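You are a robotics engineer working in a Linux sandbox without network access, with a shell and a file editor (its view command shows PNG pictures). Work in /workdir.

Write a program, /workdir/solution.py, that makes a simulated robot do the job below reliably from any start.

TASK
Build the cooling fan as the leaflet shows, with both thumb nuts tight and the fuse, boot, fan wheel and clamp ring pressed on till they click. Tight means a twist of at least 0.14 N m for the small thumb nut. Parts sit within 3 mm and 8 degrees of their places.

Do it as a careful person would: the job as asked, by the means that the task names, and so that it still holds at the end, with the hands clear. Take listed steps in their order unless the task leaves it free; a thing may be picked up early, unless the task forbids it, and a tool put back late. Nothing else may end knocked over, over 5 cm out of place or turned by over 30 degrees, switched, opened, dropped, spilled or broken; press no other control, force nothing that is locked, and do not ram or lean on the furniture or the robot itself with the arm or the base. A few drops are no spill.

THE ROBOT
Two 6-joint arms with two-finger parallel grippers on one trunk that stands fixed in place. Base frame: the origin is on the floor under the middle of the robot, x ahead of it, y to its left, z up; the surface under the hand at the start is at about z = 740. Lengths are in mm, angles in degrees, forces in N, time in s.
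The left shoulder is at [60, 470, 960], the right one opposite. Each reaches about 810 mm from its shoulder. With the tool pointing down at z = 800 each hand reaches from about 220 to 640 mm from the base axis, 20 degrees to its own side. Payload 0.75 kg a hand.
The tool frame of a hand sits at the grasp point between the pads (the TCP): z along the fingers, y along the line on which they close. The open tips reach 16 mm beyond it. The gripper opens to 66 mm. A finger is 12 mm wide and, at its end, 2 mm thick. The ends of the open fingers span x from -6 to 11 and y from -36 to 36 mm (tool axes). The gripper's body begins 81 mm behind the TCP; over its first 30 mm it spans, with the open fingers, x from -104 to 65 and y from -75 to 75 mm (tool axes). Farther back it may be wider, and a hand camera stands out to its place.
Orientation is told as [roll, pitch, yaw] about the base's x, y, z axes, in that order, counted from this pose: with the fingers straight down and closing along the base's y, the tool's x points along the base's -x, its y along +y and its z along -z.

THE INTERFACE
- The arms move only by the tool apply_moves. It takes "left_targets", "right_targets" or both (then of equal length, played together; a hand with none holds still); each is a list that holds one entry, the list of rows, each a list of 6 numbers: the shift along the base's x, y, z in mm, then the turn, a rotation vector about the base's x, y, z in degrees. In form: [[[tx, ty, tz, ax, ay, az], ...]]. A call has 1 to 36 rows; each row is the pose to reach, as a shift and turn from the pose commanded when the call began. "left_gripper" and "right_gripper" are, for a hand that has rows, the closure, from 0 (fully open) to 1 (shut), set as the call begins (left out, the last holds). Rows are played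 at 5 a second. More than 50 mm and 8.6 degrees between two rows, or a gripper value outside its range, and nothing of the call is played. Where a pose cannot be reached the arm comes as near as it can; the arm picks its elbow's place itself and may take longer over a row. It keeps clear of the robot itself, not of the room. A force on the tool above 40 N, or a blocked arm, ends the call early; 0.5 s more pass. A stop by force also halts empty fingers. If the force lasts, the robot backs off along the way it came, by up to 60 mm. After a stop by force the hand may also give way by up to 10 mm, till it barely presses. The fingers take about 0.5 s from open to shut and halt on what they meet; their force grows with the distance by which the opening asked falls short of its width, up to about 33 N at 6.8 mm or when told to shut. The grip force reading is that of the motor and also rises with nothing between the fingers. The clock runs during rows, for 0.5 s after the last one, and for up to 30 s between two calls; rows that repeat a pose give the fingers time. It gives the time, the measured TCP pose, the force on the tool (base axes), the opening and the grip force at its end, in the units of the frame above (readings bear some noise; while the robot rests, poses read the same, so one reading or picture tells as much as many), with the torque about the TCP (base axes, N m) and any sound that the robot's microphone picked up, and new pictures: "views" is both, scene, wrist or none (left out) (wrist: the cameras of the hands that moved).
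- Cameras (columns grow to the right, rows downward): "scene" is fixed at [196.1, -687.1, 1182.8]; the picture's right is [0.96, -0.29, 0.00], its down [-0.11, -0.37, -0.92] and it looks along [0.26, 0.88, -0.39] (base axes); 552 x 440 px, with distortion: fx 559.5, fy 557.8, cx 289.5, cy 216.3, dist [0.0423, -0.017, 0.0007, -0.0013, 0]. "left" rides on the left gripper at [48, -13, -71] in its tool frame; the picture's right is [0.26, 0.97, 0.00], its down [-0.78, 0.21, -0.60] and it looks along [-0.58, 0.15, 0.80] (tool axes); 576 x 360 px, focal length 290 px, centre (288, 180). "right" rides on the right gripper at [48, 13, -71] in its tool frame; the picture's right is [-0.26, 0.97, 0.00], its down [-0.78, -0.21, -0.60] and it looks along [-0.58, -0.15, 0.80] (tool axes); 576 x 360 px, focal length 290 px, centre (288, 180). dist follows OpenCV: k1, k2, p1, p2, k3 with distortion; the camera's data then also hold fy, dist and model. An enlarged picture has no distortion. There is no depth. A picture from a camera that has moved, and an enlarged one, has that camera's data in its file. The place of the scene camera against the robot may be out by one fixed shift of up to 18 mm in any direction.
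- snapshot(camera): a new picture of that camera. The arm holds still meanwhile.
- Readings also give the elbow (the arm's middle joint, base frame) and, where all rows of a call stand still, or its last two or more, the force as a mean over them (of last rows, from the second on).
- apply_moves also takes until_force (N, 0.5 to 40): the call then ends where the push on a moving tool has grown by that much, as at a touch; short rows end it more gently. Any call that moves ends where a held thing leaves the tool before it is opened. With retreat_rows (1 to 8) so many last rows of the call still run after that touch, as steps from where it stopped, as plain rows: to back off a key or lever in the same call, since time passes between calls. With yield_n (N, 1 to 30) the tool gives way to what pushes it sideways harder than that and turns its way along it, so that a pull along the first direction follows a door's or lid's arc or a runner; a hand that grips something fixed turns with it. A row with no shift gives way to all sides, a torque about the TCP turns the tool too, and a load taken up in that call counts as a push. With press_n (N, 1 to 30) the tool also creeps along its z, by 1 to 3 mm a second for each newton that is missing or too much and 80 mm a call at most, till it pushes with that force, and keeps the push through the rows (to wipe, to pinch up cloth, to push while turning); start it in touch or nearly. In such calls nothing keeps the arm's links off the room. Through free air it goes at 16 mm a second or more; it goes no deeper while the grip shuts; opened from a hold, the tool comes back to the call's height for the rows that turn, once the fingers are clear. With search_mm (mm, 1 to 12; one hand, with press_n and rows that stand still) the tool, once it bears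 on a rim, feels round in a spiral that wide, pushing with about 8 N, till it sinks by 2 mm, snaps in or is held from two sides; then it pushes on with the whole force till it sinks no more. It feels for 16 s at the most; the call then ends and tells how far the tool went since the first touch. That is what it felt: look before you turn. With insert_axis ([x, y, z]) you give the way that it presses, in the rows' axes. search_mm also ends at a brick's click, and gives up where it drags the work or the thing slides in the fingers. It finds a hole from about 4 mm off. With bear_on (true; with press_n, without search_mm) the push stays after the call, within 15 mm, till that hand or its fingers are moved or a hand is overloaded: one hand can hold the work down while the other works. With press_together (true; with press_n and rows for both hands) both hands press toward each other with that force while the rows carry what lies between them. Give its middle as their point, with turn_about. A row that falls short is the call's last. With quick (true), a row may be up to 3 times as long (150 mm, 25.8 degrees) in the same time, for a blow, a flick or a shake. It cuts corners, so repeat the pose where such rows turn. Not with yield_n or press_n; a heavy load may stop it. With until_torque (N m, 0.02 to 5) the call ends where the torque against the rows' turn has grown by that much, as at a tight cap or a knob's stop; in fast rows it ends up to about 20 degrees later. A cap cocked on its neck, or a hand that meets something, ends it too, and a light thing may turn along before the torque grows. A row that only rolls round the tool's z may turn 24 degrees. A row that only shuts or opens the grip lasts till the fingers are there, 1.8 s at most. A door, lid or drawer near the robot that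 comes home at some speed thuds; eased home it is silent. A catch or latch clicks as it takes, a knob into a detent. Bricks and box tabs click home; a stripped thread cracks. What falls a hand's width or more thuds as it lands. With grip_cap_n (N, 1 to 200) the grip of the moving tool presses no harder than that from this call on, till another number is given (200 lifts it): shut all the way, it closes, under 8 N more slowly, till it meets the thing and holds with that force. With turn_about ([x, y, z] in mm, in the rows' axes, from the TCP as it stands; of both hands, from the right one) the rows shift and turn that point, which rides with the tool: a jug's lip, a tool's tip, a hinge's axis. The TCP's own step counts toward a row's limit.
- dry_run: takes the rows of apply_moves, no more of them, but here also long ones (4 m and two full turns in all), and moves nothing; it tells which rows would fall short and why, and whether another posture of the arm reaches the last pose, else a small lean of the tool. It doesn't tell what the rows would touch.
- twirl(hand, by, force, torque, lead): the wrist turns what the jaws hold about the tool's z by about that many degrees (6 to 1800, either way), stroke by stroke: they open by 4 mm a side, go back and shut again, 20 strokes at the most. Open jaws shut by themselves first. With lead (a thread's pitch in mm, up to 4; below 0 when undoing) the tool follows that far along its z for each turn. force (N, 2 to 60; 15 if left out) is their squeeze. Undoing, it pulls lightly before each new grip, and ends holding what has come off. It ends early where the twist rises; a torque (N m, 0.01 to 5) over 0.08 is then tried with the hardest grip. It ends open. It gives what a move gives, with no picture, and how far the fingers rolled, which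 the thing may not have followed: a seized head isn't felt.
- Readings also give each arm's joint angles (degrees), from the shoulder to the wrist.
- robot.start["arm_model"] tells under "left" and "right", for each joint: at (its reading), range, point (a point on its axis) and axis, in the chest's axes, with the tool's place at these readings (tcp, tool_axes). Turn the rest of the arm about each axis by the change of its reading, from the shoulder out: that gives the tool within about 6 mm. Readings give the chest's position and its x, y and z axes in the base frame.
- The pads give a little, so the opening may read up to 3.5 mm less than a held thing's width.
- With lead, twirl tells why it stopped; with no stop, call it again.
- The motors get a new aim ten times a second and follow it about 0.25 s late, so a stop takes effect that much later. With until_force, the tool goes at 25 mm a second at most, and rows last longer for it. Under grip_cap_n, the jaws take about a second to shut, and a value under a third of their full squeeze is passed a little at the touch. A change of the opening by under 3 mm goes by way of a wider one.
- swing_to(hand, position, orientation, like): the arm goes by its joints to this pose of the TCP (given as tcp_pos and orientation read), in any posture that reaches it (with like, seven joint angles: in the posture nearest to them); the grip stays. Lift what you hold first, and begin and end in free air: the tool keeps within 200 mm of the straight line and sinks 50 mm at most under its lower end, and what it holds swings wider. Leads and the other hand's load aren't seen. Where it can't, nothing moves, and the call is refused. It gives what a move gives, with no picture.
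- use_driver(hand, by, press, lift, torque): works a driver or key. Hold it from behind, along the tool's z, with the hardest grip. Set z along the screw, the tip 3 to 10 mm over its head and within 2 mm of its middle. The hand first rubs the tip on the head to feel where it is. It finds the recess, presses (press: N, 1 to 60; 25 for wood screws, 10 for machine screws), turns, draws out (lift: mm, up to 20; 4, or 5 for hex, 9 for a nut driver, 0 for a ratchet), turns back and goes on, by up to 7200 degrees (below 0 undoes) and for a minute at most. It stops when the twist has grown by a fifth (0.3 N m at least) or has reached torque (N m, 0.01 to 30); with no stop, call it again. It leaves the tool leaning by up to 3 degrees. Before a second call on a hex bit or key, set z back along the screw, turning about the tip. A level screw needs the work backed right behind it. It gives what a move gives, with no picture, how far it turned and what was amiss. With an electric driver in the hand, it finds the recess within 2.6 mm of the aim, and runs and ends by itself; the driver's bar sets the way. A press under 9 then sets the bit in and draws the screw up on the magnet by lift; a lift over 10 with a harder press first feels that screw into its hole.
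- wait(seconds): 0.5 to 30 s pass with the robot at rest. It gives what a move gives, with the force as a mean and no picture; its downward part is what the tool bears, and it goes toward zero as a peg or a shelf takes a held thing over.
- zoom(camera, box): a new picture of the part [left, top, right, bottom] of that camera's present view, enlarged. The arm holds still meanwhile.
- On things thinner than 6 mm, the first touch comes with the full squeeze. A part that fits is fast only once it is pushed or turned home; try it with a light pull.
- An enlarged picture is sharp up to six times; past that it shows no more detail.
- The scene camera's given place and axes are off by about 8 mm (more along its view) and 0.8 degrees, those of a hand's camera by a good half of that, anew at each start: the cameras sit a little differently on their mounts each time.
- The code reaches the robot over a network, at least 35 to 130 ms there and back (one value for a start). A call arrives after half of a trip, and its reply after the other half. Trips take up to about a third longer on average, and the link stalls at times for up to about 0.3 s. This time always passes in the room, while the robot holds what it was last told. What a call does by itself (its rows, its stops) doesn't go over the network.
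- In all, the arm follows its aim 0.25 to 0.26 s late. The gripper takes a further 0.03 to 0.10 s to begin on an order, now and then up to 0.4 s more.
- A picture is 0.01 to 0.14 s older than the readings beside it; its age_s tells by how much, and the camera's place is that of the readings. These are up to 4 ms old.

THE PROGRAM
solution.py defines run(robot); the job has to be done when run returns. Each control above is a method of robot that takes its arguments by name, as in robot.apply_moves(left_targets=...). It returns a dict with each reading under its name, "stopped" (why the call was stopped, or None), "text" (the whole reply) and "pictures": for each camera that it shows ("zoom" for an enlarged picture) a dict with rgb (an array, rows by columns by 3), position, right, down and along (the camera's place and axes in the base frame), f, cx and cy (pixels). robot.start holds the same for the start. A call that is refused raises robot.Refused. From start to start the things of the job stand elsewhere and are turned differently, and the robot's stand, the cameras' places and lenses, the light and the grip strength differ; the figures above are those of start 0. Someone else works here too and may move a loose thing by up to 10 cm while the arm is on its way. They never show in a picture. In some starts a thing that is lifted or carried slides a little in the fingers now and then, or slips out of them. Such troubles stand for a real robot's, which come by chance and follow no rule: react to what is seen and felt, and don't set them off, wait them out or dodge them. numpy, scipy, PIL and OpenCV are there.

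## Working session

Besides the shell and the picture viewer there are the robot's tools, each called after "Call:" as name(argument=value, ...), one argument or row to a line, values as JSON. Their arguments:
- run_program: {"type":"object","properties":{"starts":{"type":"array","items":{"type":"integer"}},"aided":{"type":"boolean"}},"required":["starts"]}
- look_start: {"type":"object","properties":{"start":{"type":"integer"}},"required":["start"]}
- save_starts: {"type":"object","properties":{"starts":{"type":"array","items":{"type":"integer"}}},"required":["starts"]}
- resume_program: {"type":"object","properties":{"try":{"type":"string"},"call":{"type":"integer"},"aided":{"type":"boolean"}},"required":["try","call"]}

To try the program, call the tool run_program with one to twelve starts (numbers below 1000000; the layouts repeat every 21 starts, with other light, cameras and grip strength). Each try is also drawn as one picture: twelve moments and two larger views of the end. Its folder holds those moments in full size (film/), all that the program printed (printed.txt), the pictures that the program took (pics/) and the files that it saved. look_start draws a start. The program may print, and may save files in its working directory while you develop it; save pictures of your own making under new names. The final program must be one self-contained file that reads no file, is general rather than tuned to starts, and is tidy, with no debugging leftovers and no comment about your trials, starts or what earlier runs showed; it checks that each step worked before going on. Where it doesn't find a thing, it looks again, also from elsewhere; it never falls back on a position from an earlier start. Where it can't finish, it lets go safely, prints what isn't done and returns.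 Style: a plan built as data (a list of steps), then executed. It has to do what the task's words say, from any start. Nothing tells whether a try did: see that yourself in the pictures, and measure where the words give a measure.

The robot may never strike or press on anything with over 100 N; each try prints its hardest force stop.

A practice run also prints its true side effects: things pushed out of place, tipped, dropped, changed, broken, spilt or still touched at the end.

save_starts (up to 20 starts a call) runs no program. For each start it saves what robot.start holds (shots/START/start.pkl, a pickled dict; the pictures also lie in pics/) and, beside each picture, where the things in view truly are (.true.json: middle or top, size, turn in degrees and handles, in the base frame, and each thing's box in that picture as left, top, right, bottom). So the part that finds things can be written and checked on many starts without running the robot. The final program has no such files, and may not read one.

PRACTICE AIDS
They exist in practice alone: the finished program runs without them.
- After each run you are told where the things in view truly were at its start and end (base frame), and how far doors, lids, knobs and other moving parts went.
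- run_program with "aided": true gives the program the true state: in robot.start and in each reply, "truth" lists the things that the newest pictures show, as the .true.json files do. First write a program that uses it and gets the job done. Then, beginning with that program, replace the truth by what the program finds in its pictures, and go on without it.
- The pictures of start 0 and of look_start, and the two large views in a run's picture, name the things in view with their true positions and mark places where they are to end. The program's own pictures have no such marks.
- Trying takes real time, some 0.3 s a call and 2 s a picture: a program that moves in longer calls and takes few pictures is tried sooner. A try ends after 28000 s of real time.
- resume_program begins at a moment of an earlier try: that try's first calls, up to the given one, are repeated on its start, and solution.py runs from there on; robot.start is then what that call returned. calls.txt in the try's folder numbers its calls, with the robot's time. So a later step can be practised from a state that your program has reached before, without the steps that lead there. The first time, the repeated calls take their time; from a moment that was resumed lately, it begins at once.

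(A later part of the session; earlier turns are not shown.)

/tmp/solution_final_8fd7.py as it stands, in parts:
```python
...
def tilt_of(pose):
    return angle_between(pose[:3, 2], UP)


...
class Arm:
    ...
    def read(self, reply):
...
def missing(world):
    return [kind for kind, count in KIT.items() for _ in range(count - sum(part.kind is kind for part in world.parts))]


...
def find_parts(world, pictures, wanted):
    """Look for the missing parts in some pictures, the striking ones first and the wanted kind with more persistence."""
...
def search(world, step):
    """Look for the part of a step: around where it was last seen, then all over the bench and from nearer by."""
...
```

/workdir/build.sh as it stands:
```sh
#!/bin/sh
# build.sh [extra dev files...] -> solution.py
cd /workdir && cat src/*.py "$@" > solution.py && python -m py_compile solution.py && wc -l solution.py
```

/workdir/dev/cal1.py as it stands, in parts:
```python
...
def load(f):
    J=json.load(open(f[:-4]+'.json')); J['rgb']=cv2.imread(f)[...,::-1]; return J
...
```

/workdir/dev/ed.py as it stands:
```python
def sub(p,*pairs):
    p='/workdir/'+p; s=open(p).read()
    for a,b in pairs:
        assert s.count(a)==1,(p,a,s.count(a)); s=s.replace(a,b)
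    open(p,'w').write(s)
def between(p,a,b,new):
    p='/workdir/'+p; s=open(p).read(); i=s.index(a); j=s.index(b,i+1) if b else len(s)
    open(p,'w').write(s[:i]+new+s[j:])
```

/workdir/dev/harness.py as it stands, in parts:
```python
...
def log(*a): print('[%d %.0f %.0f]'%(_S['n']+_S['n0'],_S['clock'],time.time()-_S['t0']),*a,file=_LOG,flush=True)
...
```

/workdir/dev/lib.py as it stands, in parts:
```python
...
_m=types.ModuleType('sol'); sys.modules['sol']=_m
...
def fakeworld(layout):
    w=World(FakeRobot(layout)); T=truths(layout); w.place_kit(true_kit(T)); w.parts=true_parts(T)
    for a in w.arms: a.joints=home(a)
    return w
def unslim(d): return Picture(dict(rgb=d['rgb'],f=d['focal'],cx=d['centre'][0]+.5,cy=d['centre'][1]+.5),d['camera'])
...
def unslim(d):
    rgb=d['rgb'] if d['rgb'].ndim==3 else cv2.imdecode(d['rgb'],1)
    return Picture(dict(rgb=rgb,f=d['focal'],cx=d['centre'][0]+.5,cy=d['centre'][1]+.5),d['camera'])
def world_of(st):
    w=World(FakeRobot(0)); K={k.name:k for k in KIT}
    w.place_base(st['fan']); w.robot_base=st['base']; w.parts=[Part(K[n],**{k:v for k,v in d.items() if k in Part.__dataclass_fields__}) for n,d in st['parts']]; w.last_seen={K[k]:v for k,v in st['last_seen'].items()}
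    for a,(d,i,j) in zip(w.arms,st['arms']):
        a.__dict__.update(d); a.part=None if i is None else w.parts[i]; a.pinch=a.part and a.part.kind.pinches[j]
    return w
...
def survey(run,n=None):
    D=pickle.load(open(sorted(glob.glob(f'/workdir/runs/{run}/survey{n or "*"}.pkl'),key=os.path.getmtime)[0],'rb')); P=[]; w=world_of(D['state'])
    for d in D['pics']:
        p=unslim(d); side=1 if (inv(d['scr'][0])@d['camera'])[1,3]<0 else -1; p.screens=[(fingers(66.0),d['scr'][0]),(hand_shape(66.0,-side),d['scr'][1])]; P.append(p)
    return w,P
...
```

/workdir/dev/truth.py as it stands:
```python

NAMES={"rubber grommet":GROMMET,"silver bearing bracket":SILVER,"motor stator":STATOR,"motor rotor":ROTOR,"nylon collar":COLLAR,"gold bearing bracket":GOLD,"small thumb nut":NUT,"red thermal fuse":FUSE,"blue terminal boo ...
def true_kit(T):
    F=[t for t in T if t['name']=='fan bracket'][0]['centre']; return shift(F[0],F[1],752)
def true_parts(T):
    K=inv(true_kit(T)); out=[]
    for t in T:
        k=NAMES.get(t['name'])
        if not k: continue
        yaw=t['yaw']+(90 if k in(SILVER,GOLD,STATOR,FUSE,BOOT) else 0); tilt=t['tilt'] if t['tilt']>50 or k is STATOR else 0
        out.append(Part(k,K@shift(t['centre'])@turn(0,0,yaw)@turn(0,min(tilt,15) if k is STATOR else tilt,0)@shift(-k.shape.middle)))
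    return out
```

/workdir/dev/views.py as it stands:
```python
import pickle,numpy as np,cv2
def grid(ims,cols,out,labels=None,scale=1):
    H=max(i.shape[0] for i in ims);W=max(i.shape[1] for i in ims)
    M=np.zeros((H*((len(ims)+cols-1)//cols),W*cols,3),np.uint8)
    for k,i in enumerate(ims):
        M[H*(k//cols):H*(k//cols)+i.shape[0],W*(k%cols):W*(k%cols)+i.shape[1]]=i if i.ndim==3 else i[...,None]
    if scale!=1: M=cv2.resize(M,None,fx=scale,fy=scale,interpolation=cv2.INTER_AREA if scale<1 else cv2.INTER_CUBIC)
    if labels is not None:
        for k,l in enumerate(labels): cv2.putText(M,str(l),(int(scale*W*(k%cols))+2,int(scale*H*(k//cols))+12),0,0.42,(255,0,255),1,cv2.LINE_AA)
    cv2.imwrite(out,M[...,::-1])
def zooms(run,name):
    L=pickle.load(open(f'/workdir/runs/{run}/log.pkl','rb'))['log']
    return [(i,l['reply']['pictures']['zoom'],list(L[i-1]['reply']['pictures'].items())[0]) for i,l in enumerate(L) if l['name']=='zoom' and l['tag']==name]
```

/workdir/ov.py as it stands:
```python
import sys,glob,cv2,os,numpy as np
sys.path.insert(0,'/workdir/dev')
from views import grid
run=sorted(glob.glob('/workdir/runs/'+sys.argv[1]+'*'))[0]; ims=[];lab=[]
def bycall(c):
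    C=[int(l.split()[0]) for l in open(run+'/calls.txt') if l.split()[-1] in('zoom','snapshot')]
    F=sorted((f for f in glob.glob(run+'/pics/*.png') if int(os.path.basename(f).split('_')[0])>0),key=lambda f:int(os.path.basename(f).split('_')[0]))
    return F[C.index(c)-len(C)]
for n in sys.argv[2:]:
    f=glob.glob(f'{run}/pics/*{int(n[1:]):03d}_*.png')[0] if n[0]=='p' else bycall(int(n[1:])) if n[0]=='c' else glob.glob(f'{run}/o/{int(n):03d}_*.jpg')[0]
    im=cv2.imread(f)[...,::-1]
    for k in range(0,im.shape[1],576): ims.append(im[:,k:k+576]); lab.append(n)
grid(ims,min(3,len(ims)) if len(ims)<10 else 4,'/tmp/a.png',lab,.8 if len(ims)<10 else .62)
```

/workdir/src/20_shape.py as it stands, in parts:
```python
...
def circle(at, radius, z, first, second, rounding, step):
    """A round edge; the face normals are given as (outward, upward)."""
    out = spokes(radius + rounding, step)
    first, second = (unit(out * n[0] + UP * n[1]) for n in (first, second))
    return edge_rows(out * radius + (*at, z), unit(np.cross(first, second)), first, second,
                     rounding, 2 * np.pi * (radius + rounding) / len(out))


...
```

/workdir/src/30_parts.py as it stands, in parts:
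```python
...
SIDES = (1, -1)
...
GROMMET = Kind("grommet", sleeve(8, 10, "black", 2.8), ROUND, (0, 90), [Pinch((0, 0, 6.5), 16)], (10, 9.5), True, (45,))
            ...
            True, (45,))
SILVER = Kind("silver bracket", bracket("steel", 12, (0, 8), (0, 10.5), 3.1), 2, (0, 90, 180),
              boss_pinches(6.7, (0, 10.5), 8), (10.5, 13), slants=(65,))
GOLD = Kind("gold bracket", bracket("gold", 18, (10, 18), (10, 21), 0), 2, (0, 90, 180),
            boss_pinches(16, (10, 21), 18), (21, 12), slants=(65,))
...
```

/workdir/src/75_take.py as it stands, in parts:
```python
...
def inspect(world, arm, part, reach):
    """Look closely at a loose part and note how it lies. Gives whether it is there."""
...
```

View /workdir/runs/054_start584/film.png

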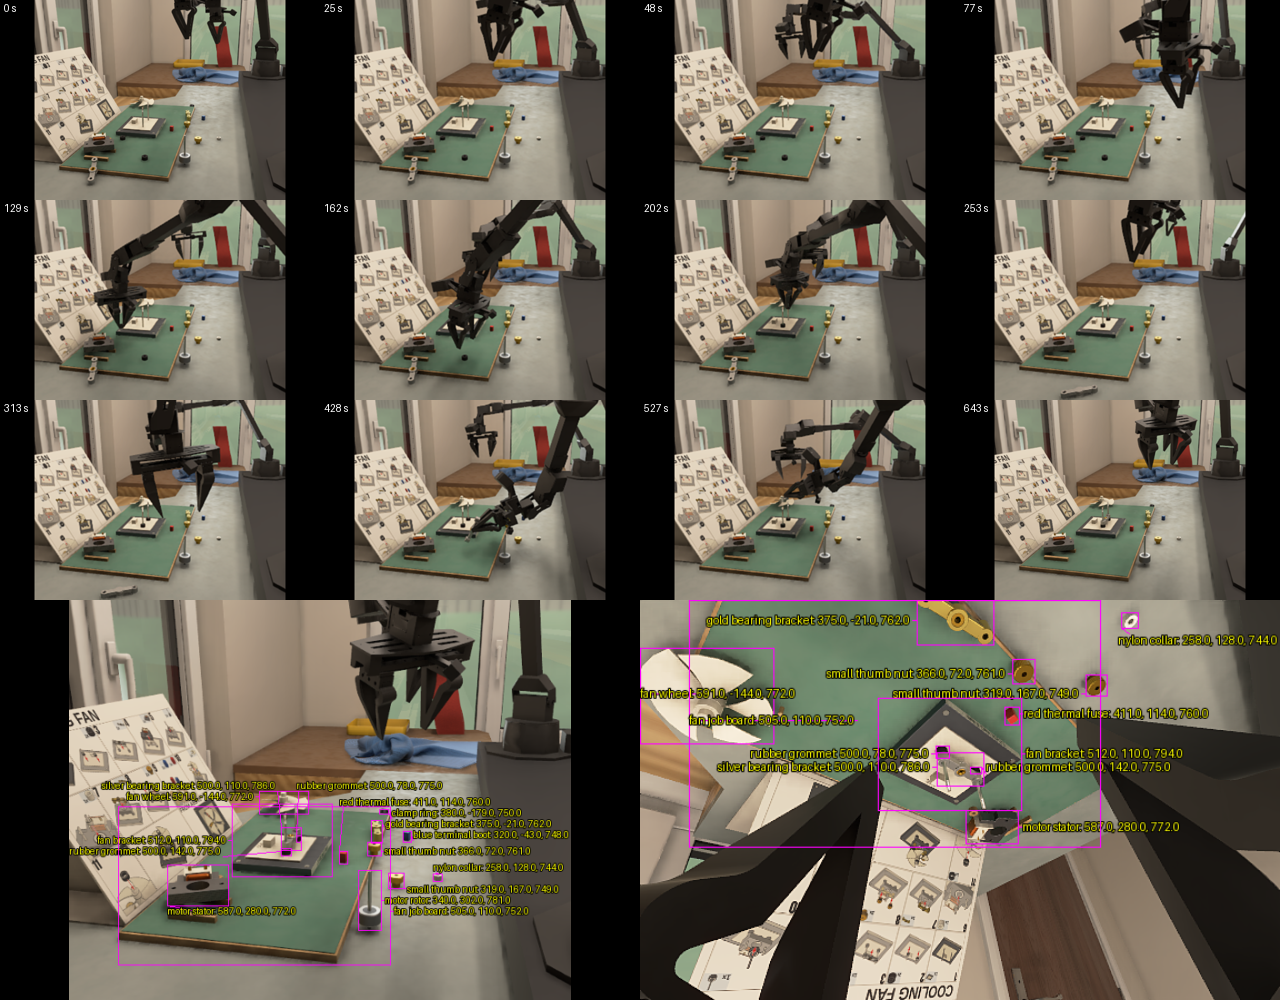

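```bash
cd /workdir && grep refit runs/054_start584/log.txt | head -14 | cut -c1-200 | sed 's/  */ /g'; python ov.py 054_start584 1 2 3 4 5 6; grep -n "def grounded" -A22 src/60_world.py; grep -n "^def bracket" -A14 src/30_parts.py
```

```text
[144 364 326] refit o001 silver bracket sc 0.52 sh 1.00 gr -1.8 [-52.5 349.1 -1.3] tilt 173 [-6.6 -0.4] yaw -61.2 moved [ 0.8 2.3 -1.4 -1.2 6.2 0.9] 
[150 374 333] refit o002 silver bracket sc 0.58 sh 1.00 gr -3.1 [-56.3 346.1 -0.9] tilt 177 [2.5 2. ] yaw -62.1 moved [-3.8 -3. 0.4 2.4 -9.2 -1.1] 
[156 385 341] refit o003 silver bracket sc 0.55 sh 1.00 gr -2.0 [-52.7 346.9 -2. ] tilt 174 [-5.7 0.6] yaw -61.6 moved [ 2.9 0.5 -1.2 0.6 5.7 0.5] 
[162 400 353] refit o004 silver bracket sc 0.59 sh 1.00 gr -3.7 [-57. 345.9 0.2] tilt 175 [ 5.3 -1.1] yaw -61.9 moved [ -4.4 -1. 2.2 -1.8 -11. -0.3] 
[165 404 355] refit o005 silver bracket sc 0.60 sh 1.00 gr -1.6 [-56.3 346.1 -0.6] tilt 177 [-0. 3.4] yaw -61.7 moved [-0.2 -0.3 0.2 3.4 0.1 0.3] 
[175 414 363] refit o006 silver bracket sc 0.49 sh 1.00 gr -1.0 [-54.8 346.4 30.9] tilt 172 [ 3.6 -6.8] yaw 118.7 moved [ 2. 1.1 0.3 -6.5 -4. 1. ] 
[181 429 374] refit o007 silver bracket sc 0.62 sh 0.98 gr -0.9 [-88. 160.5 64.2] tilt 67 [48.8 19.7] yaw -69.5 moved [ 0.3 0.1 0.4 -3. 1.1 5.3] 
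[231 456 403] refit o008 stator sc 0.69 sh 0.99 gr -0.0 [ 68.1 186.7 9.9] tilt 1 [-0.1 -1.5] yaw -64.8 moved [ 1.2 -0.3 1.4 0.4 -0.6 -0.2] 
[231 456 403] refit o009 stator sc 0.70 sh 0.99 gr -0.3 [ 67.4 186.5 10. ] tilt 1 [-0.3 -1.4] yaw -64.8 moved [ 0.4 -0.5 1.5 0.3 -0.8 -0.2] 
[231 456 403] refit o010 gold bracket sc 0.65 sh 1.00 gr -0.5 [-138. -132. 0.1] tilt 1 [0.7 0.4] yaw 12.0 moved [-0.5 -0.3 -0.4 -0.5 1.3 -0.4] 
[231 456 404] refit o011 thumb nut sc 0.74 sh 1.00 gr -0.6 [-146.8 -38.5 0.4] tilt 1 [ 0.1 -1.4] yaw -69.7 moved [ 0.1 -0.4 -0.5 1.5 -0.3 -0. ] 
[231 456 404] refit o012 fuse sc 0.88 sh 0.99 gr -0.7 [-101.1 4.2 -0.1] tilt 0 [ 0. -0.] yaw 83.3 moved [ 0.8 0. -0.8 -0.7 -0.6 -3.2] 
[231 456 404] refit o013 fuse sc 0.86 sh 1.00 gr -0.1 [-101. 4.1 0.7] tilt 2 [-1.8 1.1] yaw 88.2 moved [ 0.9 -0.1 0. -1.8 -2.5 1.7] 
[231 456 404] refit o014 boot sc 0.71 sh 0.27 gr -0.2 [-193.6 -153.5 -11.6] tilt 0 [-0.4 0.1] yaw 159.8 moved [-0.8 0.3 -0.7 -0.3 -0.3 -1.1] 
113:    def grounded(self, part):
114-        """What the bench tells of a loose part's pose: as it would be propped up, and as it would lie flat if it can."""
115-        cloud, floor = part.cloud, self.floor(part.cloud)
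116-        height = min(cloud[:, 2].min() - TABLE, self.bench.distance(cloud).min())
117-        fits = [Fit(shift(0, 0, -height) @ part.pose, information=sureness((99, 99, 1.5 if height < 7 else 99), 99))]
118-        if np.ptp(floor) < 1 and abs(cloud[:, 2].min() - floor[0]) < 7:
119-            fits.append(Fit(part.kind.laid_flat(part.pose, floor[0]), information=sureness((99, 99, 0.8), (0.1, 0.1, 99))))
120-        return fits
121-
122-    def look(self, *requests):
123-        """Take pictures, each asked for as (arm, points, margin), and see from the kit in them where the hands are.
124-
125-        Without points the picture is a wide one. An arm that has come some way takes a wide one in any case.
126-        """
127-        self.pause()
128-        taken = []
129-        for arm, points, margin in requests:
130-            wide = [arm.snapshot()] if points is None or arm.way > 40 else []
131-            taken.append((arm, wide + ([] if points is None else [arm.zoom(points, margin)])))
132-        at_base = points is not None and norm(np.mean(points, 0)[:2] - self.base[:2, 3]) < 60
133-        for arm, pictures in taken[::-1]:
134-            if at_base and len(pictures) > 1:
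135-                self.track_base(arm, pictures[0])
48:def bracket(colour, legs, bar, boss, cone):
49-    bush = spokes(4.3, 2)
50-    return Shape(
51-        Piece(np.zeros((0, 14)), np.c_[bush * 4.3 + boss[1] * UP, bush * 0 + UP], "brass" if cone else colour),
52-        *[tube(7.5, 0, legs, colour, (0, side * STUD_Y), bore=2.8, rounding=(0.5, 0.5)) for side in SIDES],
53-        *[block((-6, 6), (6 * side, 28 * side), bar, colour, 0.8) for side in SIDES],
54-        tube(9.4, *boss, colour, bore=2.7, mouth=(0, cone), rounding=(0.5, 0.5)))
55-
56-
57-def stator():
58-    pieces = [block((-20, 20), (-40, 40), (0, 16), "iron", step=1.5), marking((0, 0), 15.7, 16),
59-              block((24, 51), (-17, 17), (-6.5, 22.5), "copper", 3, step=1.5),
60-              block((29, 47), (-18, 18), (22, 24), "cream", step=1.5)]
61-    for side in SIDES:
62-        pieces += [block((19, 46), (18 * side, 29 * side), (0, 16), "iron", step=1.5),
```

View /tmp/a.png

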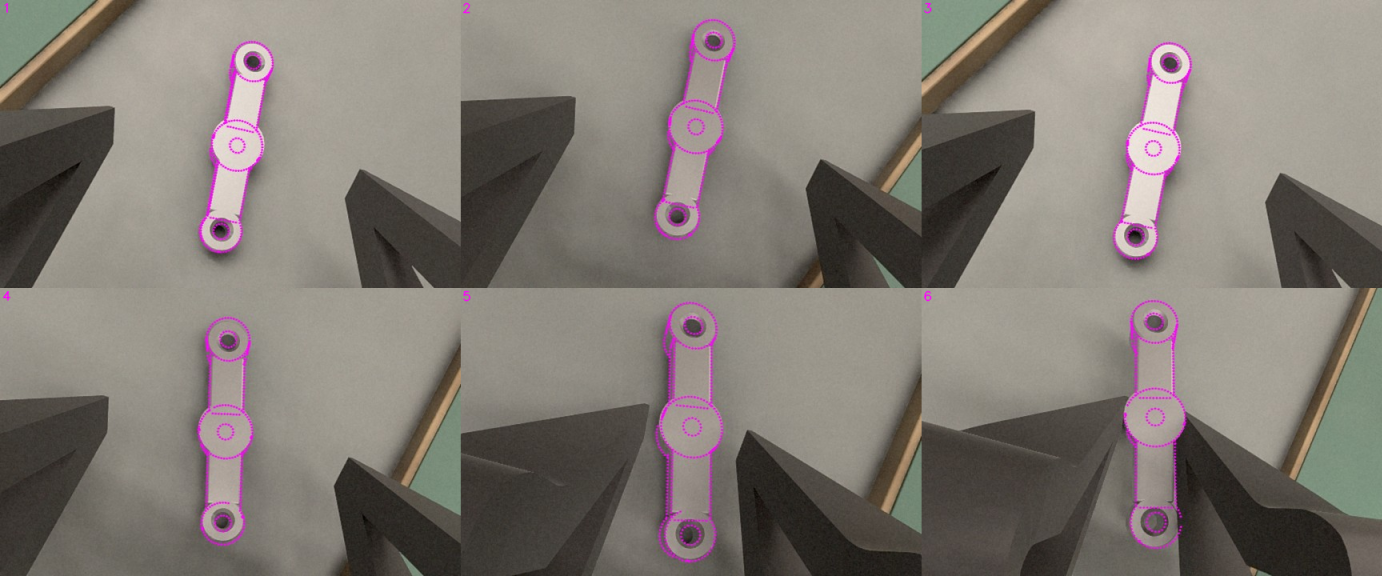

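```bash
cd /workdir && grep -n "^def tube" -A32 src/20_shape.py; grep -n "mouth" src/*.py | cut -c1-190; python ov.py 053_start4 $(grep -E 'refit.*gold.*tilt 1[78][0-9] ' runs/053_start4/log.txt | sed 's/.*refit o0*\([0-9]*\).*/\1/' | head -3); cp /tmp/a.png /tmp/b.png; grep -E 'refit.*gold.*tilt 1[78][0-9] ' runs/053_start4/log.txt | cut -c1-140; cat dev/replay.py | head -30
```

```text
62:def tube(radius, low, high, colour, at=(0, 0), bore=0.0, mouth=(0, 0), rounding=(0, 0), step=1.0):
63-    """An upright cylinder; mouth is the bore's chamfer, at the foot and at the top."""
64-    ends = (*at, low + rounding[0]), (*at, high - rounding[1])
65-    edges = [line(*ends, rounding=radius, step=step), line(*ends[::-1], rounding=radius, step=step)]
66-    out = spokes(radius, 3 * step)
67-    skin = [np.c_[out * radius + (*at, z), out] for z in spread(low, high, 3 * step)[0]]
68-    for z, side, chamfer, corner in zip((low, high), (-1, 1), mouth, rounding):
69-        edges.append(circle(at, radius - corner, z - side * corner, (1, 0), (0, side), corner, step))
70-        if bore:
71-            edges.append(circle(at, bore + chamfer, z, (-0.01, side), (0, side), 0, step))
72-        for r in spread(bore + chamfer, radius, 3 * step)[0]:
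73-            out = spokes(r, 3 * step)
74-            skin.append(np.c_[out * r + (*at, z), out * 0 + UP * side])
75-    return Piece(np.vstack(edges), np.vstack(skin), colour, tube=(*at, radius, bore, low, high),
76-                 slack=0.15 + 0.3 * max(rounding))
77-
78-
79-def block(xs, ys, zs, colour, rounding=0.0, step=1.0):
80-    spans, axes = np.sort(np.array([xs, ys, zs], float)), np.eye(3)
81-    core = spans + (rounding, -rounding)
82-    edges, skin, planes = [], [], []
83-    for i, j, k in ((0, 1, 2), (1, 2, 0), (2, 0, 1)):
84-        for a, b in itertools.product((0, 1), repeat=2):
85-            foot = axes[j] * core[j, a] + axes[k] * core[k, b]
86-            edges.append(line(foot + axes[i] * core[i, 0], foot + axes[i] * core[i, 1],
87-                              axes[j] * (2 * a - 1), axes[k] * (2 * b - 1), rounding, step))
88-        face = np.array([axes[j] * u + axes[k] * v for u in spread(*spans[j], 3 * step)[0]
89-                         for v in spread(*spans[k], 3 * step)[0]])
90-        for a in (0, 1):
91-            normal = axes[i] * (2 * a - 1)
92-            planes.append([*normal, -spans[i, a] * (2 * a - 1)])
93-            skin.append(np.c_[face + axes[i] * spans[i, a], face * 0 + normal])
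94-    return Piece(np.vstack(edges), np.vstack(skin), colour, planes=np.array(planes), slack=0.15 + 0.3 * rounding)
src/20_shape.py:62:def tube(radius, low, high, colour, at=(0, 0), bore=0.0, mouth=(0, 0), rounding=(0, 0), step=1.0):
src/20_shape.py:63:    """An upright cylinder; mouth is the bore's chamfer, at the foot and at the top."""
src/20_shape.py:68:    for z, side, chamfer, corner in zip((low, high), (-1, 1), mouth, rounding):
src/30_parts.py:54:        tube(9.4, *boss, colour, bore=2.7, mouth=(0, cone), rounding=(0.5, 0.5)))
src/30_parts.py:96:                 tube(6.5, 0, 10, "brass", bore=2.9, mouth=(1.2, 0), rounding=(0.5, 0), step=0.8))
src/30_parts.py:100:    return Shape(tube(radius, 0, height, colour, bore=bore, mouth=(1, 1), rounding=(0.6, 0.6), step=0.6))
[253 238 324]  refit o027 gold bracket sc 0.61 sh 1.00 gr -2.3 [ -63.3 -245.7   20.3] tilt 174 [-2.5  5.9] yaw -156.1 moved [ 0.6 -1.5  1.6 
[256 240 327]  refit o028 gold bracket sc 0.59 sh 1.00 gr -2.0 [ -62.9 -245.3   20.7] tilt 175 [-4.5  3.2] yaw -156.1 moved [ 0.4  0.4  0.4 
[270 256 347]  refit o029 gold bracket sc 0.67 sh 0.95 gr -1.0 [ -68.4 -241.    53.4] tilt 177 [-2.8  0.3] yaw -156.0 moved [-0.4  0.4  0.7 
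from lib import *
import re,functools
@functools.lru_cache(None)
def picfiles(run):
    d=f'/workdir/runs/{run}'; C=[int(l.split()[0]) for l in open(d+'/calls.txt') if l.split()[-1] in('zoom','snapshot')]
    F=sorted((f for f in glob.glob(d+'/pics/*.png') if int(os.path.basename(f).split('_')[0])>0),key=lambda f:int(os.path.basename(f).split('_')[0]))
    return dict(zip(C[::-1],F[::-1]))
def raw(run,c):
    f=picfiles(run)[c]; J=json.load(open(f[:-4]+'.json')); J['rgb']=cv2.imread(f)[...,::-1]; return J
def looks(run):
    """(call, o-number, [calls of pictures])"""
    out={}
    for l in open(f'/workdir/runs/{run}/log.txt'):
        m=re.match(r'\[(\d+) \S+ \S+\] +refit o(\d+)',l)
        if m and int(m[1]) not in out and int(m[1]) in picfiles(run):
            n=int(m[1]); c=[n]
            while c[0]-1 in picfiles(run): c.insert(0,c[0]-1)
            if len(c)<5: out[n]=(n,int(m[2]),c)
    return list(out.values())
def seat_of(w,p):
    return min((s.seat for s in PLAN if s.kind is p.kind),key=lambda s:norm(apply(w.base@s,p.shape.middle)-p.middle))
def setup(run,o,calls,carry=None):
    D=pickle.load(open(f'/workdir/runs/{run}/o/{o:03d}.pkl','rb')); w=world_of(D['state'])
    if len(w.assembly)==len(BASE.pieces):
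        for p in w.parts:
            if p.is_landmark: w.build_in(p,seat_of(w,p))
    if carry:
        w.place_base(carry.base)
        for k in ('base_doubt',):
            if hasattr(carry,k): setattr(w,k,getattr(carry,k))
```

View /tmp/b.png

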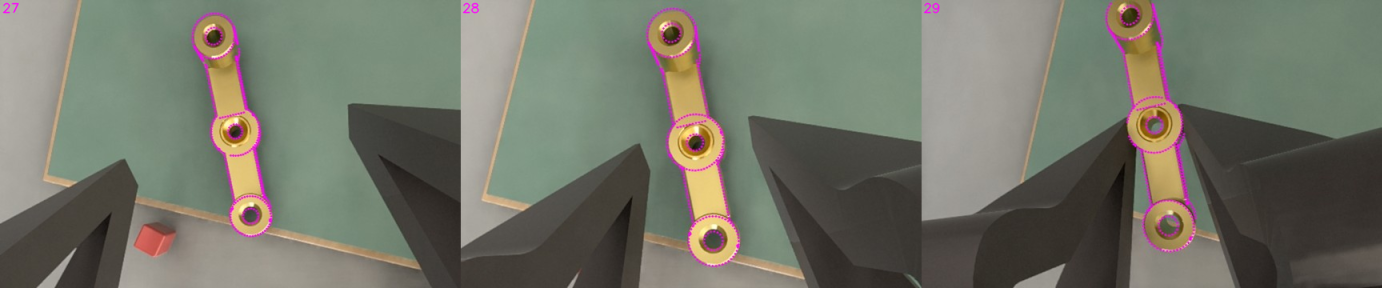

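```bash
cd /workdir && cp -r src /tmp/src_bak11 && python - <<'E'
exec(open('/workdir/dev/ed.py').read())
sub('src/20_shape.py',
 ('''mouth is the bore's chamfer, at the foot and at the top."""''','''mouth is how much wider the bore is at the foot and at the top, where it may also be shut."""'''),
 ('''        if bore:
            edges.append(circle(at, bore + chamfer''','''        if bore + chamfer:
            edges.append(circle(at, bore + chamfer'''))
sub('src/30_parts.py',
 ('def bracket(colour, legs, bar, boss, cone):','def bracket(colour, legs, bar, boss, mouth):'),
 ('"brass" if cone else colour','"brass" if mouth[1] else colour'),
 ('bore=2.8, rounding=(0.5, 0.5)) for side in SIDES]','bore=2.8, mouth=(1.5, 0), rounding=(0.5, 0.5)) for side in SIDES]'),
 ('mouth=(0, cone)','mouth=mouth'),
 ('(0, 10.5), 3.1)','(0, 10.5), (-2.7, 3.1))'),
 ('(10, 21), 0), 2','(10, 21), (3.1, 0)), 2'))
E
./build.sh; sed -n 1,40p dev/lib.py | cut -c1-200
```

```text
2862 solution.py
import glob,sys,pickle,time,os
sys.path.insert(0,'/workdir/dev')
import types
_m=types.ModuleType('sol'); sys.modules['sol']=_m
for _f in sorted(glob.glob('/workdir/src/*.py')): exec(compile(open(_f).read(),_f,'exec'),_m.__dict__)
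globals().update({k:v for k,v in _m.__dict__.items() if not k.startswith('__')})
from views import grid,zooms
np.set_printoptions(precision=2,suppress=True,linewidth=200)
def rawcam(raw):
    T=np.eye(4); M=np.array([raw['right'],raw['down'],raw['along']]).T
    U,_,V=np.linalg.svd(M); T[:3,:3]=U@V; T[:3,3]=raw['position']; return T
def draw(pic,items,crop=None,up=1,gamma=1):
    im=(255*(pic.rgb/255.)**gamma).astype(np.uint8)
    if up!=1: im=cv2.resize(im,None,fx=up,fy=up,interpolation=cv2.INTER_CUBIC)
    px=None
    for it in items:
        sh,pose=it[:2]; col=it[2] if len(it)>2 else (255,0,255)
        d=trace(sh,pose,pic,it[3] if len(it)>3 else ())
        P=(d.pixels+.5)*up-.5
        if px is None and len(P): px=P
        for p in P: cv2.circle(im,(int(p[0]*16),int(p[1]*16)),10,col,-1,cv2.LINE_AA,4)
    if crop and px is not None:
        c=((px.min(0)+px.max(0))/2); im=cv2.getRectSubPix(im,crop,(float(int(c[0]))+.5,float(int(c[1]))+.5))
    return im
def fitparams(make,P,free,views,prior,rounds=4,slop=1.0,pri=3.0,verbose=True,anchored=False):
    """views: list of [pose,[pictures]]"""
    P=dict(P)
    for it in range(rounds):
        sl=max(slop*0.55**it,.2)
        S=make(**P); D=[make(**{**P,k:P[k]+1e-5}) for k in free]
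        n=len(free); H=np.eye(n)/pri**2; g=np.zeros(n); sc=[]
        for v in views:
            f=refine(S,v[0],v[1],prior,slop=max(sl,.5),anchor=v[2] if anchored else None); v[0]=f.pose; sc.append(f.score)
            A=np.zeros((6+n,6+n)); A[:6,:6]=prior; b=np.zeros(6+n)
            if anchored: b[:6]=prior@difference(v[2],v[0])
            for pic in v[1]:
                d=trace(S,v[0],pic)
                if len(d.points)<6: continue
                s=pic.scale(apply(v[0],d.points.mean(0))); wh,st=edges_near(pic,d,int(np.clip(3*sl*s,4,40)))
                _,J=pixel_rates(pic,v[0],d); eye=apply(inv(v[0]),pic.eye)
```

```bash
cd /workdir && grep -n "^def \|^class " dev/lib.py | cut -c1-120; grep -n "^def refit" -A22 src/*.py | cut -d- -f3- | cut -c1-160
```

```text
9:def rawcam(raw):
12:def draw(pic,items,crop=None,up=1,gamma=1):
25:def fitparams(make,P,free,views,prior,rounds=4,slop=1.0,pri=3.0,verbose=True,anchored=False):
51:def runlog(run): return pickle.load(open(f'/workdir/runs/{run}/log.pkl','rb'))
53:def truths(s):
63:class FakeRobot:
65:def fakeworld(layout):
69:def unslim(d): return Picture(dict(rgb=d['rgb'],f=d['focal'],cx=d['centre'][0]+.5,cy=d['centre'][1]+.5),d['camera'])
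70:def loadviews(f):
73:def defaults(f): return {k:v.default for k,v in _insp.signature(f).parameters.items()}
74:def loadsurvey(s):
80:def recs(run):
85:def unslim(d):
88:def world_of(st):
94:def loadfit(run,n):
99:def scatter(panels,cols=3,out='/tmp/a.png',W=420,H=300):
113:def lastrun(r):
119:def rawpic(run,call):
123:def ckpt(run,call):
128:def survey(run,n=None):
133:def crops(items,mm=16,size=300,cols=4,gamma=.6,k=0):
144:def fitpics(run,n):
src/70_find.py:329:def refit(world, part, pictures, reach, prior):
    """Fit a part to pictures, starting from what is known of it; the first two pictures are searched that far."""
    screens = world.screens(part)

    def fitted(pose, slop):
        fit = refine(part.shape, pose, pictures, prior.information, slop, screens, prior.pose, size_doubt=0.015)
        return replace(fit, score=fit.score * min(0.3 + 2 * fit.share, 1))

    def credit(fit):
        change = difference(fit.pose, prior.pose)
        return fit.score - min(change @ prior.information @ change + (fit.grown / 0.015) ** 2, 12) / 250

    slid = [pose for picture in pictures[:2] for _, pose in slide(part.shape, [prior.pose], picture, reach, 0.7, screens)]
    return max([fitted(prior.pose, 1.0), *[fitted(pose, slop) for pose in slid for slop in (1.0, 2.5)]], key=credit)


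def is_doubtful(fit):
    return fit.score < CLEARLY_SEEN or abs(fit.grown) > 0.035


def fit_over(world, part, pictures, seat, height):
    """Fit a part that is on its seat or hangs up to some height over it."""
    return best_fit(refit(world, part, pictures, 3, Fit(shift(0, 0, z) @ seat, information=sureness((0.8, 0.8, 4), 2.5)))
```

```bash
cd /workdir && sed -n 94,98p dev/lib.py | cut -c1-250; cat > dev/under.py <<'E'
from lib import *
import re,lib
cases=[]
for run in ('054_start584','053_start4','053_start9','053_start17','053_start13'):
    for l in open(f'/workdir/runs/{run}/log.txt'):
        m=re.search(r'refit o(\d+) (silver|gold) bracket sc (\S+) .*\[ *(\S+) +(\S+) +(\S+) *\] tilt (\d+)',l)
        if m and float(m[3])>.45 and float(m[6])<24: cases.append((run,int(m[1]),m[2],int(m[7])))
sel=sys.argv[1]
for run,n,name,t in cases:
    if {'a':t>150 and '054' in run,'b':t>150 and '054' not in run,'c':60<t<120,'d':t<30}[sel]:
        D=pickle.load(open(f'/workdir/runs/{run}/o/{n:03d}.pkl','rb')); out=[]
        if D['part'] is None: continue
        for leg,mouth in ((0,0),(1.5,1),(2.0,1)):
            w=world_of(D['state']); p=w.parts[D['part']]; pics=[unslim(d) for d in D['pics']]
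            T=lib._m.tube
            lib._m.tube=lambda r,*a,**k: T(r,*a,**{**k,'mouth':(leg,0)}) if r==7.5 else T(r,*a,**k)
            p.kind.shape=lib._m.bracket('steel',12,(0,8),(0,10.5),(-2.7*mouth,3.1)) if name=='silver' else lib._m.bracket('gold',18,(10,18),(10,21),(3.1*mouth,0))
            lib._m.tube=T; w.look=lambda *a:pics; S=[]
            R=lib._m.refit; lib._m.refit=lambda *a:(S.append(R(*a)),S[-1])[1]
            lib._m.inspect(w,None,p,10); lib._m.refit=R
            out.append('T%3.0f sc %s gr %.1f'%(tilt_of(p.pose),'/'.join('%.2f'%f.score for f in S[:2]),100*S[0].grown))
        print(run[2:],n,name[:4],' | '.join(out),flush=True)
E
cd dev; for k in a b c d; do (OMP_NUM_THREADS=1 timeout 170 python under.py $k > /tmp/u_$k.txt 2>&1 &) ; done; sleep 45; cat /tmp/u_?.txt | cut -c1-140
```

```text
def loadfit(run,n):
    D=pickle.load(open(f'/workdir/runs/{run}/o/{n:03d}.pkl','rb')); w=world_of(D['state']); P=[unslim(d) for d in D['pics']]
    for p in P:
        a=min(w.arms,key=lambda a:norm((a.pose@a.mount)[:3,3]-p.eye)); p.screens=a.screens(p.camera); p.arm=a
    return w,(w.parts[D['part']] if D['part'] is not None else None),P,D
4_start584 1 silv T173 sc 0.53/0.45 gr -1.8 | T180 sc 0.51/0.48 gr -1.9 | T172 sc 0.52/0.44 gr -2.0
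4_start584 2 silv T180 sc 0.58/0.54 gr -3.1 | T180 sc 0.61/0.54 gr -2.5 | T180 sc 0.60/0.53 gr -2.9
4_start584 3 silv T174 sc 0.55/0.45 gr -2.0 | T175 sc 0.57/0.49 gr -1.9 | T174 sc 0.54/0.46 gr -2.2
4_start584 4 silv T180 sc 0.58/0.54 gr -2.1 | T180 sc 0.57/0.56 gr -2.2 | T180 sc 0.55/0.53 gr -2.3
4_start584 5 silv T180 sc 0.60/0.57 gr -0.9 | T180 sc 0.62/0.60 gr -0.8 | T180 sc 0.58/0.55 gr -1.0
3_start4 27 gold T174 sc 0.61 gr -2.3 | T174 sc 0.59/0.59 gr -2.1 | T173 sc 0.57/0.57 gr -2.2
3_start4 28 gold T175 sc 0.59/0.59 gr -2.0 | T175 sc 0.59/0.59 gr -1.7 | T174 sc 0.56/0.56 gr -2.5
3_start9 24 silv T176 sc 0.59/0.59 gr 0.2 | T176 sc 0.61 gr -0.5 | T175 sc 0.57/0.57 gr 0.3
3_start9 25 silv T175 sc 0.61 gr -0.2 | T175 sc 0.62 gr -0.5 | T176 sc 0.57/0.57 gr -1.3
3_start9 26 silv T172 sc 0.60 gr -3.7 | T172 sc 0.62 gr -3.7 | T172 sc 0.58 gr -3.7
3_start9 27 silv T178 sc 0.53/0.52 gr -1.0 | T173 sc 0.54/0.53 gr -1.6 | T177 sc 0.53/0.51 gr -1.1
3_start9 28 silv T177 sc 0.59/0.59 gr 1.6 | T177 sc 0.62 gr 1.5 | T177 sc 0.59/0.55 gr 1.0
3_start9 31 silv T180 sc 0.56/0.55 gr 0.7 | T180 sc 0.59/0.58 gr 0.7 | T180 sc 0.60/0.57 gr 0.8
3_start9 32 silv T180 sc 0.62/0.58 gr -0.3 | T180 sc 0.63/0.60 gr -0.0 | T180 sc 0.61/0.57 gr -0.1
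3_start9 33 silv T180 sc 0.56/0.52 gr -0.8 | T180 sc 0.56/0.53 gr -0.6 | T180 sc 0.54/0.51 gr -0.9
3_start17 25 silv T173 sc 0.59/0.50 gr -2.6 | T174 sc 0.59/0.51 gr -2.5 | T173 sc 0.58/0.47 gr -2.8
3_start17 27 silv T180 sc 0.57/0.54 gr -1.6 | T176 sc 0.64/0.56 gr -1.1 | T180 sc 0.55/0.52 gr -1.9
4_start584 20 silv T 90 sc 0.72/0.71 gr -1.5 | T 90 sc 0.72/0.71 gr -1.5 | T 90 sc 0.72/0.71 gr -1.5
4_start584 21 silv T 90 sc 0.64/0.64 gr -2.4 | T 90 sc 0.64/0.64 gr -2.4 | T 90 sc 0.64/0.64 gr -2.4
4_start584 22 silv T 90 sc 0.25/0.25 gr 0.9 | T 90 sc 0.25/0.25 gr 0.9 | T 90 sc 0.25/0.25 gr 0.9
4_start584 24 silv T 90 sc 0.62/0.62 gr -3.6 | T 90 sc 0.62/0.62 gr -3.6 | T 90 sc 0.62/0.62 gr -3.6
4_start584 25 silv T 90 sc 0.72/0.70 gr -3.5 | T 90 sc 0.72/0.70 gr -3.5 | T 90 sc 0.72/0.70 gr -3.5
3_start9 37 gold T 90 sc 0.76/0.76 gr 0.8 | T 90 sc 0.76/0.76 gr 0.8 | T 90 sc 0.76/0.76 gr 0.8
3_start9 38 gold T 90 sc 0.77/0.77 gr 0.7 | T 90 sc 0.77/0.77 gr 0.7 | T 90 sc 0.77/0.77 gr 0.7
3_start17 59 gold T 90 sc 0.73/0.72 gr 0.6 | T 90 sc 0.73/0.72 gr 0.6 | T 90 sc 0.73/0.72 gr 0.6
3_start17 60 gold T 90 sc 0.71/0.70 gr 0.2 | T 90 sc 0.71/0.70 gr 0.2 | T 90 sc 0.71/0.70 gr 0.2
3_start13 15 gold T 90 sc 0.71/0.72 gr 0.5 | T 90 sc 0.71/0.72 gr 0.5 | T 90 sc 0.71/0.72 gr 0.5
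3_start13 16 gold T 90 sc 0.74/0.74 gr 0.3 | T 90 sc 0.74/0.74 gr 0.3 | T 90 sc 0.74/0.74 gr 0.3
3_start13 19 gold T 90 sc 0.58/0.60 gr -0.2 | T 90 sc 0.58/0.60 gr -0.2 | T 90 sc 0.58/0.60 gr -0.2
3_start13 20 gold T 90 sc 0.73/0.73 gr 0.5 | T 90 sc 0.73/0.73 gr 0.5 | T 90 sc 0.73/0.73 gr 0.5
3_start13 21 gold T 90 sc 0.76/0.75 gr 0.7 | T 90 sc 0.76/0.75 gr 0.7 | T 90 sc 0.76/0.75 gr 0.7
3_start13 33 gold T 90 sc 0.79/0.78 gr 0.4 | T 90 sc 0.79/0.78 gr 0.4 | T 90 sc 0.79/0.78 gr 0.4
3_start13 34 gold T 90 sc 0.75/0.75 gr 0.7 | T 90 sc 0.75/0.75 gr 0.7 | T 90 sc 0.75/0.75 gr 0.7
4_start584 10 gold T  1 sc 0.65 gr -0.4 | T  1 sc 0.65 gr -0.4 | T  1 sc 0.65 gr -0.4
3_start4 1 silv T 14 sc 0.74 gr -0.7 | T 14 sc 0.74 gr -0.7 | T 14 sc 0.74 gr -0.7
3_start4 2 silv T 14 sc 0.75 gr -0.4 | T 14 sc 0.75 gr -0.4 | T 14 sc 0.75 gr -0.4
3_start4 5 silv T 12 sc 0.12/0.23 gr -0.6 | T 12 sc 0.12/0.17 gr -0.6 | T115 sc 0.12/0.16 gr -0.6
3_start4 7 gold T  0 sc 0.75/0.71 gr -1.1 | T  0 sc 0.75/0.71 gr -1.1 | T  0 sc 0.75/0.71 gr -1.1
3_start4 8 gold T  0 sc 0.74/0.72 gr -0.7 | T  0 sc 0.74/0.72 gr -0.6 | T  0 sc 0.74/0.72 gr -0.7
3_start9 1 silv T  0 sc 0.71/0.66 gr -1.6 | T  0 sc 0.71/0.66 gr -1.6 | T  0 sc 0.71/0.66 gr -1.6
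3_start9 2 silv T  0 sc 0.70/0.65 gr -1.6 | T  0 sc 0.70/0.65 gr -1.6 | T  0 sc 0.70/0.65 gr -1.6
3_start9 3 silv T  6 sc 0.65 gr -1.3 | T  6 sc 0.65 gr -1.3 | T  6 sc 0.65 gr -1.3
3_start9 36 silv T  0 sc 0.11/0.61 gr -0.7 | T  0 sc 0.13/0.61 gr -0.4 | T  0 sc 0.13/0.61 gr -0.6
3_start17 1 silv T 15 sc 0.72 gr -0.4 | T 15 sc 0.72 gr -0.4 | T 15 sc 0.72 gr -0.4
3_start17 2 silv T 15 sc 0.74 gr -0.4 | T 15 sc 0.74 gr -0.4 | T 15 sc 0.74 gr -0.4
3_start17 8 gold T  1 sc 0.60 gr -0.9 | T  1 sc 0.60 gr -0.9 | T  1 sc 0.60 gr -0.9
3_start17 33 gold T  4 sc 0.70 gr -1.2 | T  4 sc 0.70 gr -1.2 | T  4 sc 0.70 gr -1.2
3_start17 34 gold T  1 sc 0.67 gr -0.8 | T  1 sc 0.67 gr -0.9 | T  1 sc 0.67 gr -0.9
3_start17 58 silv T  0 sc 0.77/0.75 gr -0.8 | T  0 sc 0.77/0.75 gr -0.8 | T  0 sc 0.76/0.75 gr -0.8
3_start13 1 gold T  0 sc 0.67/0.66 gr 0.5 | T  0 sc 0.67/0.66 gr 0.5 | T  0 sc 0.67/0.66 gr 0.5
3_start13 2 gold T  0 sc 0.68/0.69 gr -0.8 | T  0 sc 0.68/0.69 gr -0.8 | T  0 sc 0.68/0.69 gr -0.8
3_start13 13 silv T 11 sc 0.69 gr 0.9 | T 11 sc 0.69 gr 0.9 | T 11 sc 0.69 gr 0.9
3_start13 31 silv T 11 sc 0.72 gr -0.2 | T 11 sc 0.72 gr -0.2 | T 11 sc 0.72 gr -0.2
```

```bash
cd /workdir && nproc; cat dev/det1.py | cut -c1-260; sed -n 128,132p dev/lib.py | cut -c1-260; ls runs/053_start4 runs/053_start4/o | grep -v '^0' | head -20
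```

```text
2
from lib import *
import lib; lib._m.confirm=lambda w,p,a:(print("  confirm",p.kind.name,p.middle.round()),p.kind in missing(w) and w.parts.append(p))
cv2.setNumThreads(1)
import lib; DBG=[]; _o=fit_near
def _f(w,k,*a):
    f=_o(w,k,*a); DBG.append((k,f)); return f
lib._m.fit_near=_f
from det4 import sets
for s in sys.argv[1:]:
    w,P,T=dict(sets())[s](); t0=time.time(); DBG.clear(); find_parts(w,P,GROMMET); msg=[]; lo=(9,''); hi=(0,'')
    for t in T:
        c=[p for p in w.parts if p.kind is t.kind and norm(p.middle-t.middle)<14]
        sc=max([f.score for k,f in DBG if k is t.kind and norm(apply(f.pose,k.shape.middle)-t.middle)<14],default=0); lo=min(lo,(round(sc,2),t.kind.name))
        if not c: msg.append('MISS %s %s %.2f'%(t.kind.name,t.middle.round(),sc))
        else:
            a,b=tilt_of(c[0].pose),tilt_of(t.pose)
            if t.kind.reversible or t.kind in(FUSE,BOOT): a,b=min(a,180-a),min(b,180-b)
            if abs(a-b)>17: msg.append('tilt %s %.0f/%.0f'%(t.kind.name,a,b))
    for k,f in DBG:
        m=apply(f.pose,k.shape.middle)
        if not any(t.kind is k and norm(m-t.middle)<max(14,k.shape.radius) for t in T):
            on=[t.kind.name for t in T if norm(m-t.middle)<max(14,t.shape.radius)]
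            hi=max(hi,(round(f.score,2),k.name+str(on or m.round())))
    for p in w.parts:
        if not any(t.kind is p.kind and norm(p.middle-t.middle)<14 for t in T): msg.append('FALSE %s %s'%(p.kind.name,p.middle.round()))
    print(s,'%.0fs'%(time.time()-t0),'lo',*lo,'hi',*hi,'|','; '.join(msg),flush=True)
    pickle.dump([(p.kind.name,p.pose) for p in w.parts],open(f'/tmp/found{s}.pkl','wb'))
def survey(run,n=None):
    D=pickle.load(open(sorted(glob.glob(f'/workdir/runs/{run}/survey{n or "*"}.pkl'),key=os.path.getmtime)[0],'rb')); P=[]; w=world_of(D['state'])
    for d in D['pics']:
        p=unslim(d); side=1 if (inv(d['scr'][0])@d['camera'])[1,3]<0 else -1; p.screens=[(fingers(66.0),d['scr'][0]),(hand_shape(66.0,-side),d['scr'][1])]; P.append(p)
    return w,P
runs/053_start4:
calls.txt
film
film.png
log.txt
noway164.pkl
o
pics
printed.txt
rec.pkl
solution.py
survey130.pkl
survey247.pkl
survey328.pkl

runs/053_start4/o:
```

```bash
cd /workdir/dev && cat > detb.py <<'E'
from lib import *
import lib; lib._m.confirm=lambda w,p,a:(p.kind in missing(w) and w.parts.append(p))
cv2.setNumThreads(1)
for run in sys.argv[1:]:
    w,P=survey(run); t=time.time(); find_parts(w,P,GROMMET); F=fakeworld(int(run.split('start')[1])%21)
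    print(run,len(w.parts),*['%s T%.0f/%.0f'%(p.kind.name[:4],tilt_of(p.pose),tilt_of(next(q for q in F.parts if q.kind is p.kind).pose)) for p in w.parts if p.kind in(SILVER,GOLD)],'%.0fs'%(time.time()-t),flush=True)
E
export OMP_NUM_THREADS=1; (timeout 240 python detb.py 053_start4 053_start9 048_start105 048_start112 048_start113 2>&1 | tail -6 & timeout 240 python detb.py 053_start13 053_start17 048_start115 048_start117 048_start125 2>&1 | tail -6; wait)
```

```text
053_start4 13 gold T2/0 silv T14/0 32s
053_start9 13 gold T88/90 silv T1/0 46s
048_start105 13 gold T0/0 silv T1/0 37s
048_start112 13 gold T1/0 silv T12/0 26s
048_start113 13 gold T1/0 silv T1/0 29s
053_start13 13 gold T2/0 silv T11/0 43s
053_start17 13 gold T1/0 silv T16/0 38s
048_start115 13 gold T2/0 silv T10/0 48s
048_start117 13 gold T1/0 silv T1/0 34s
```

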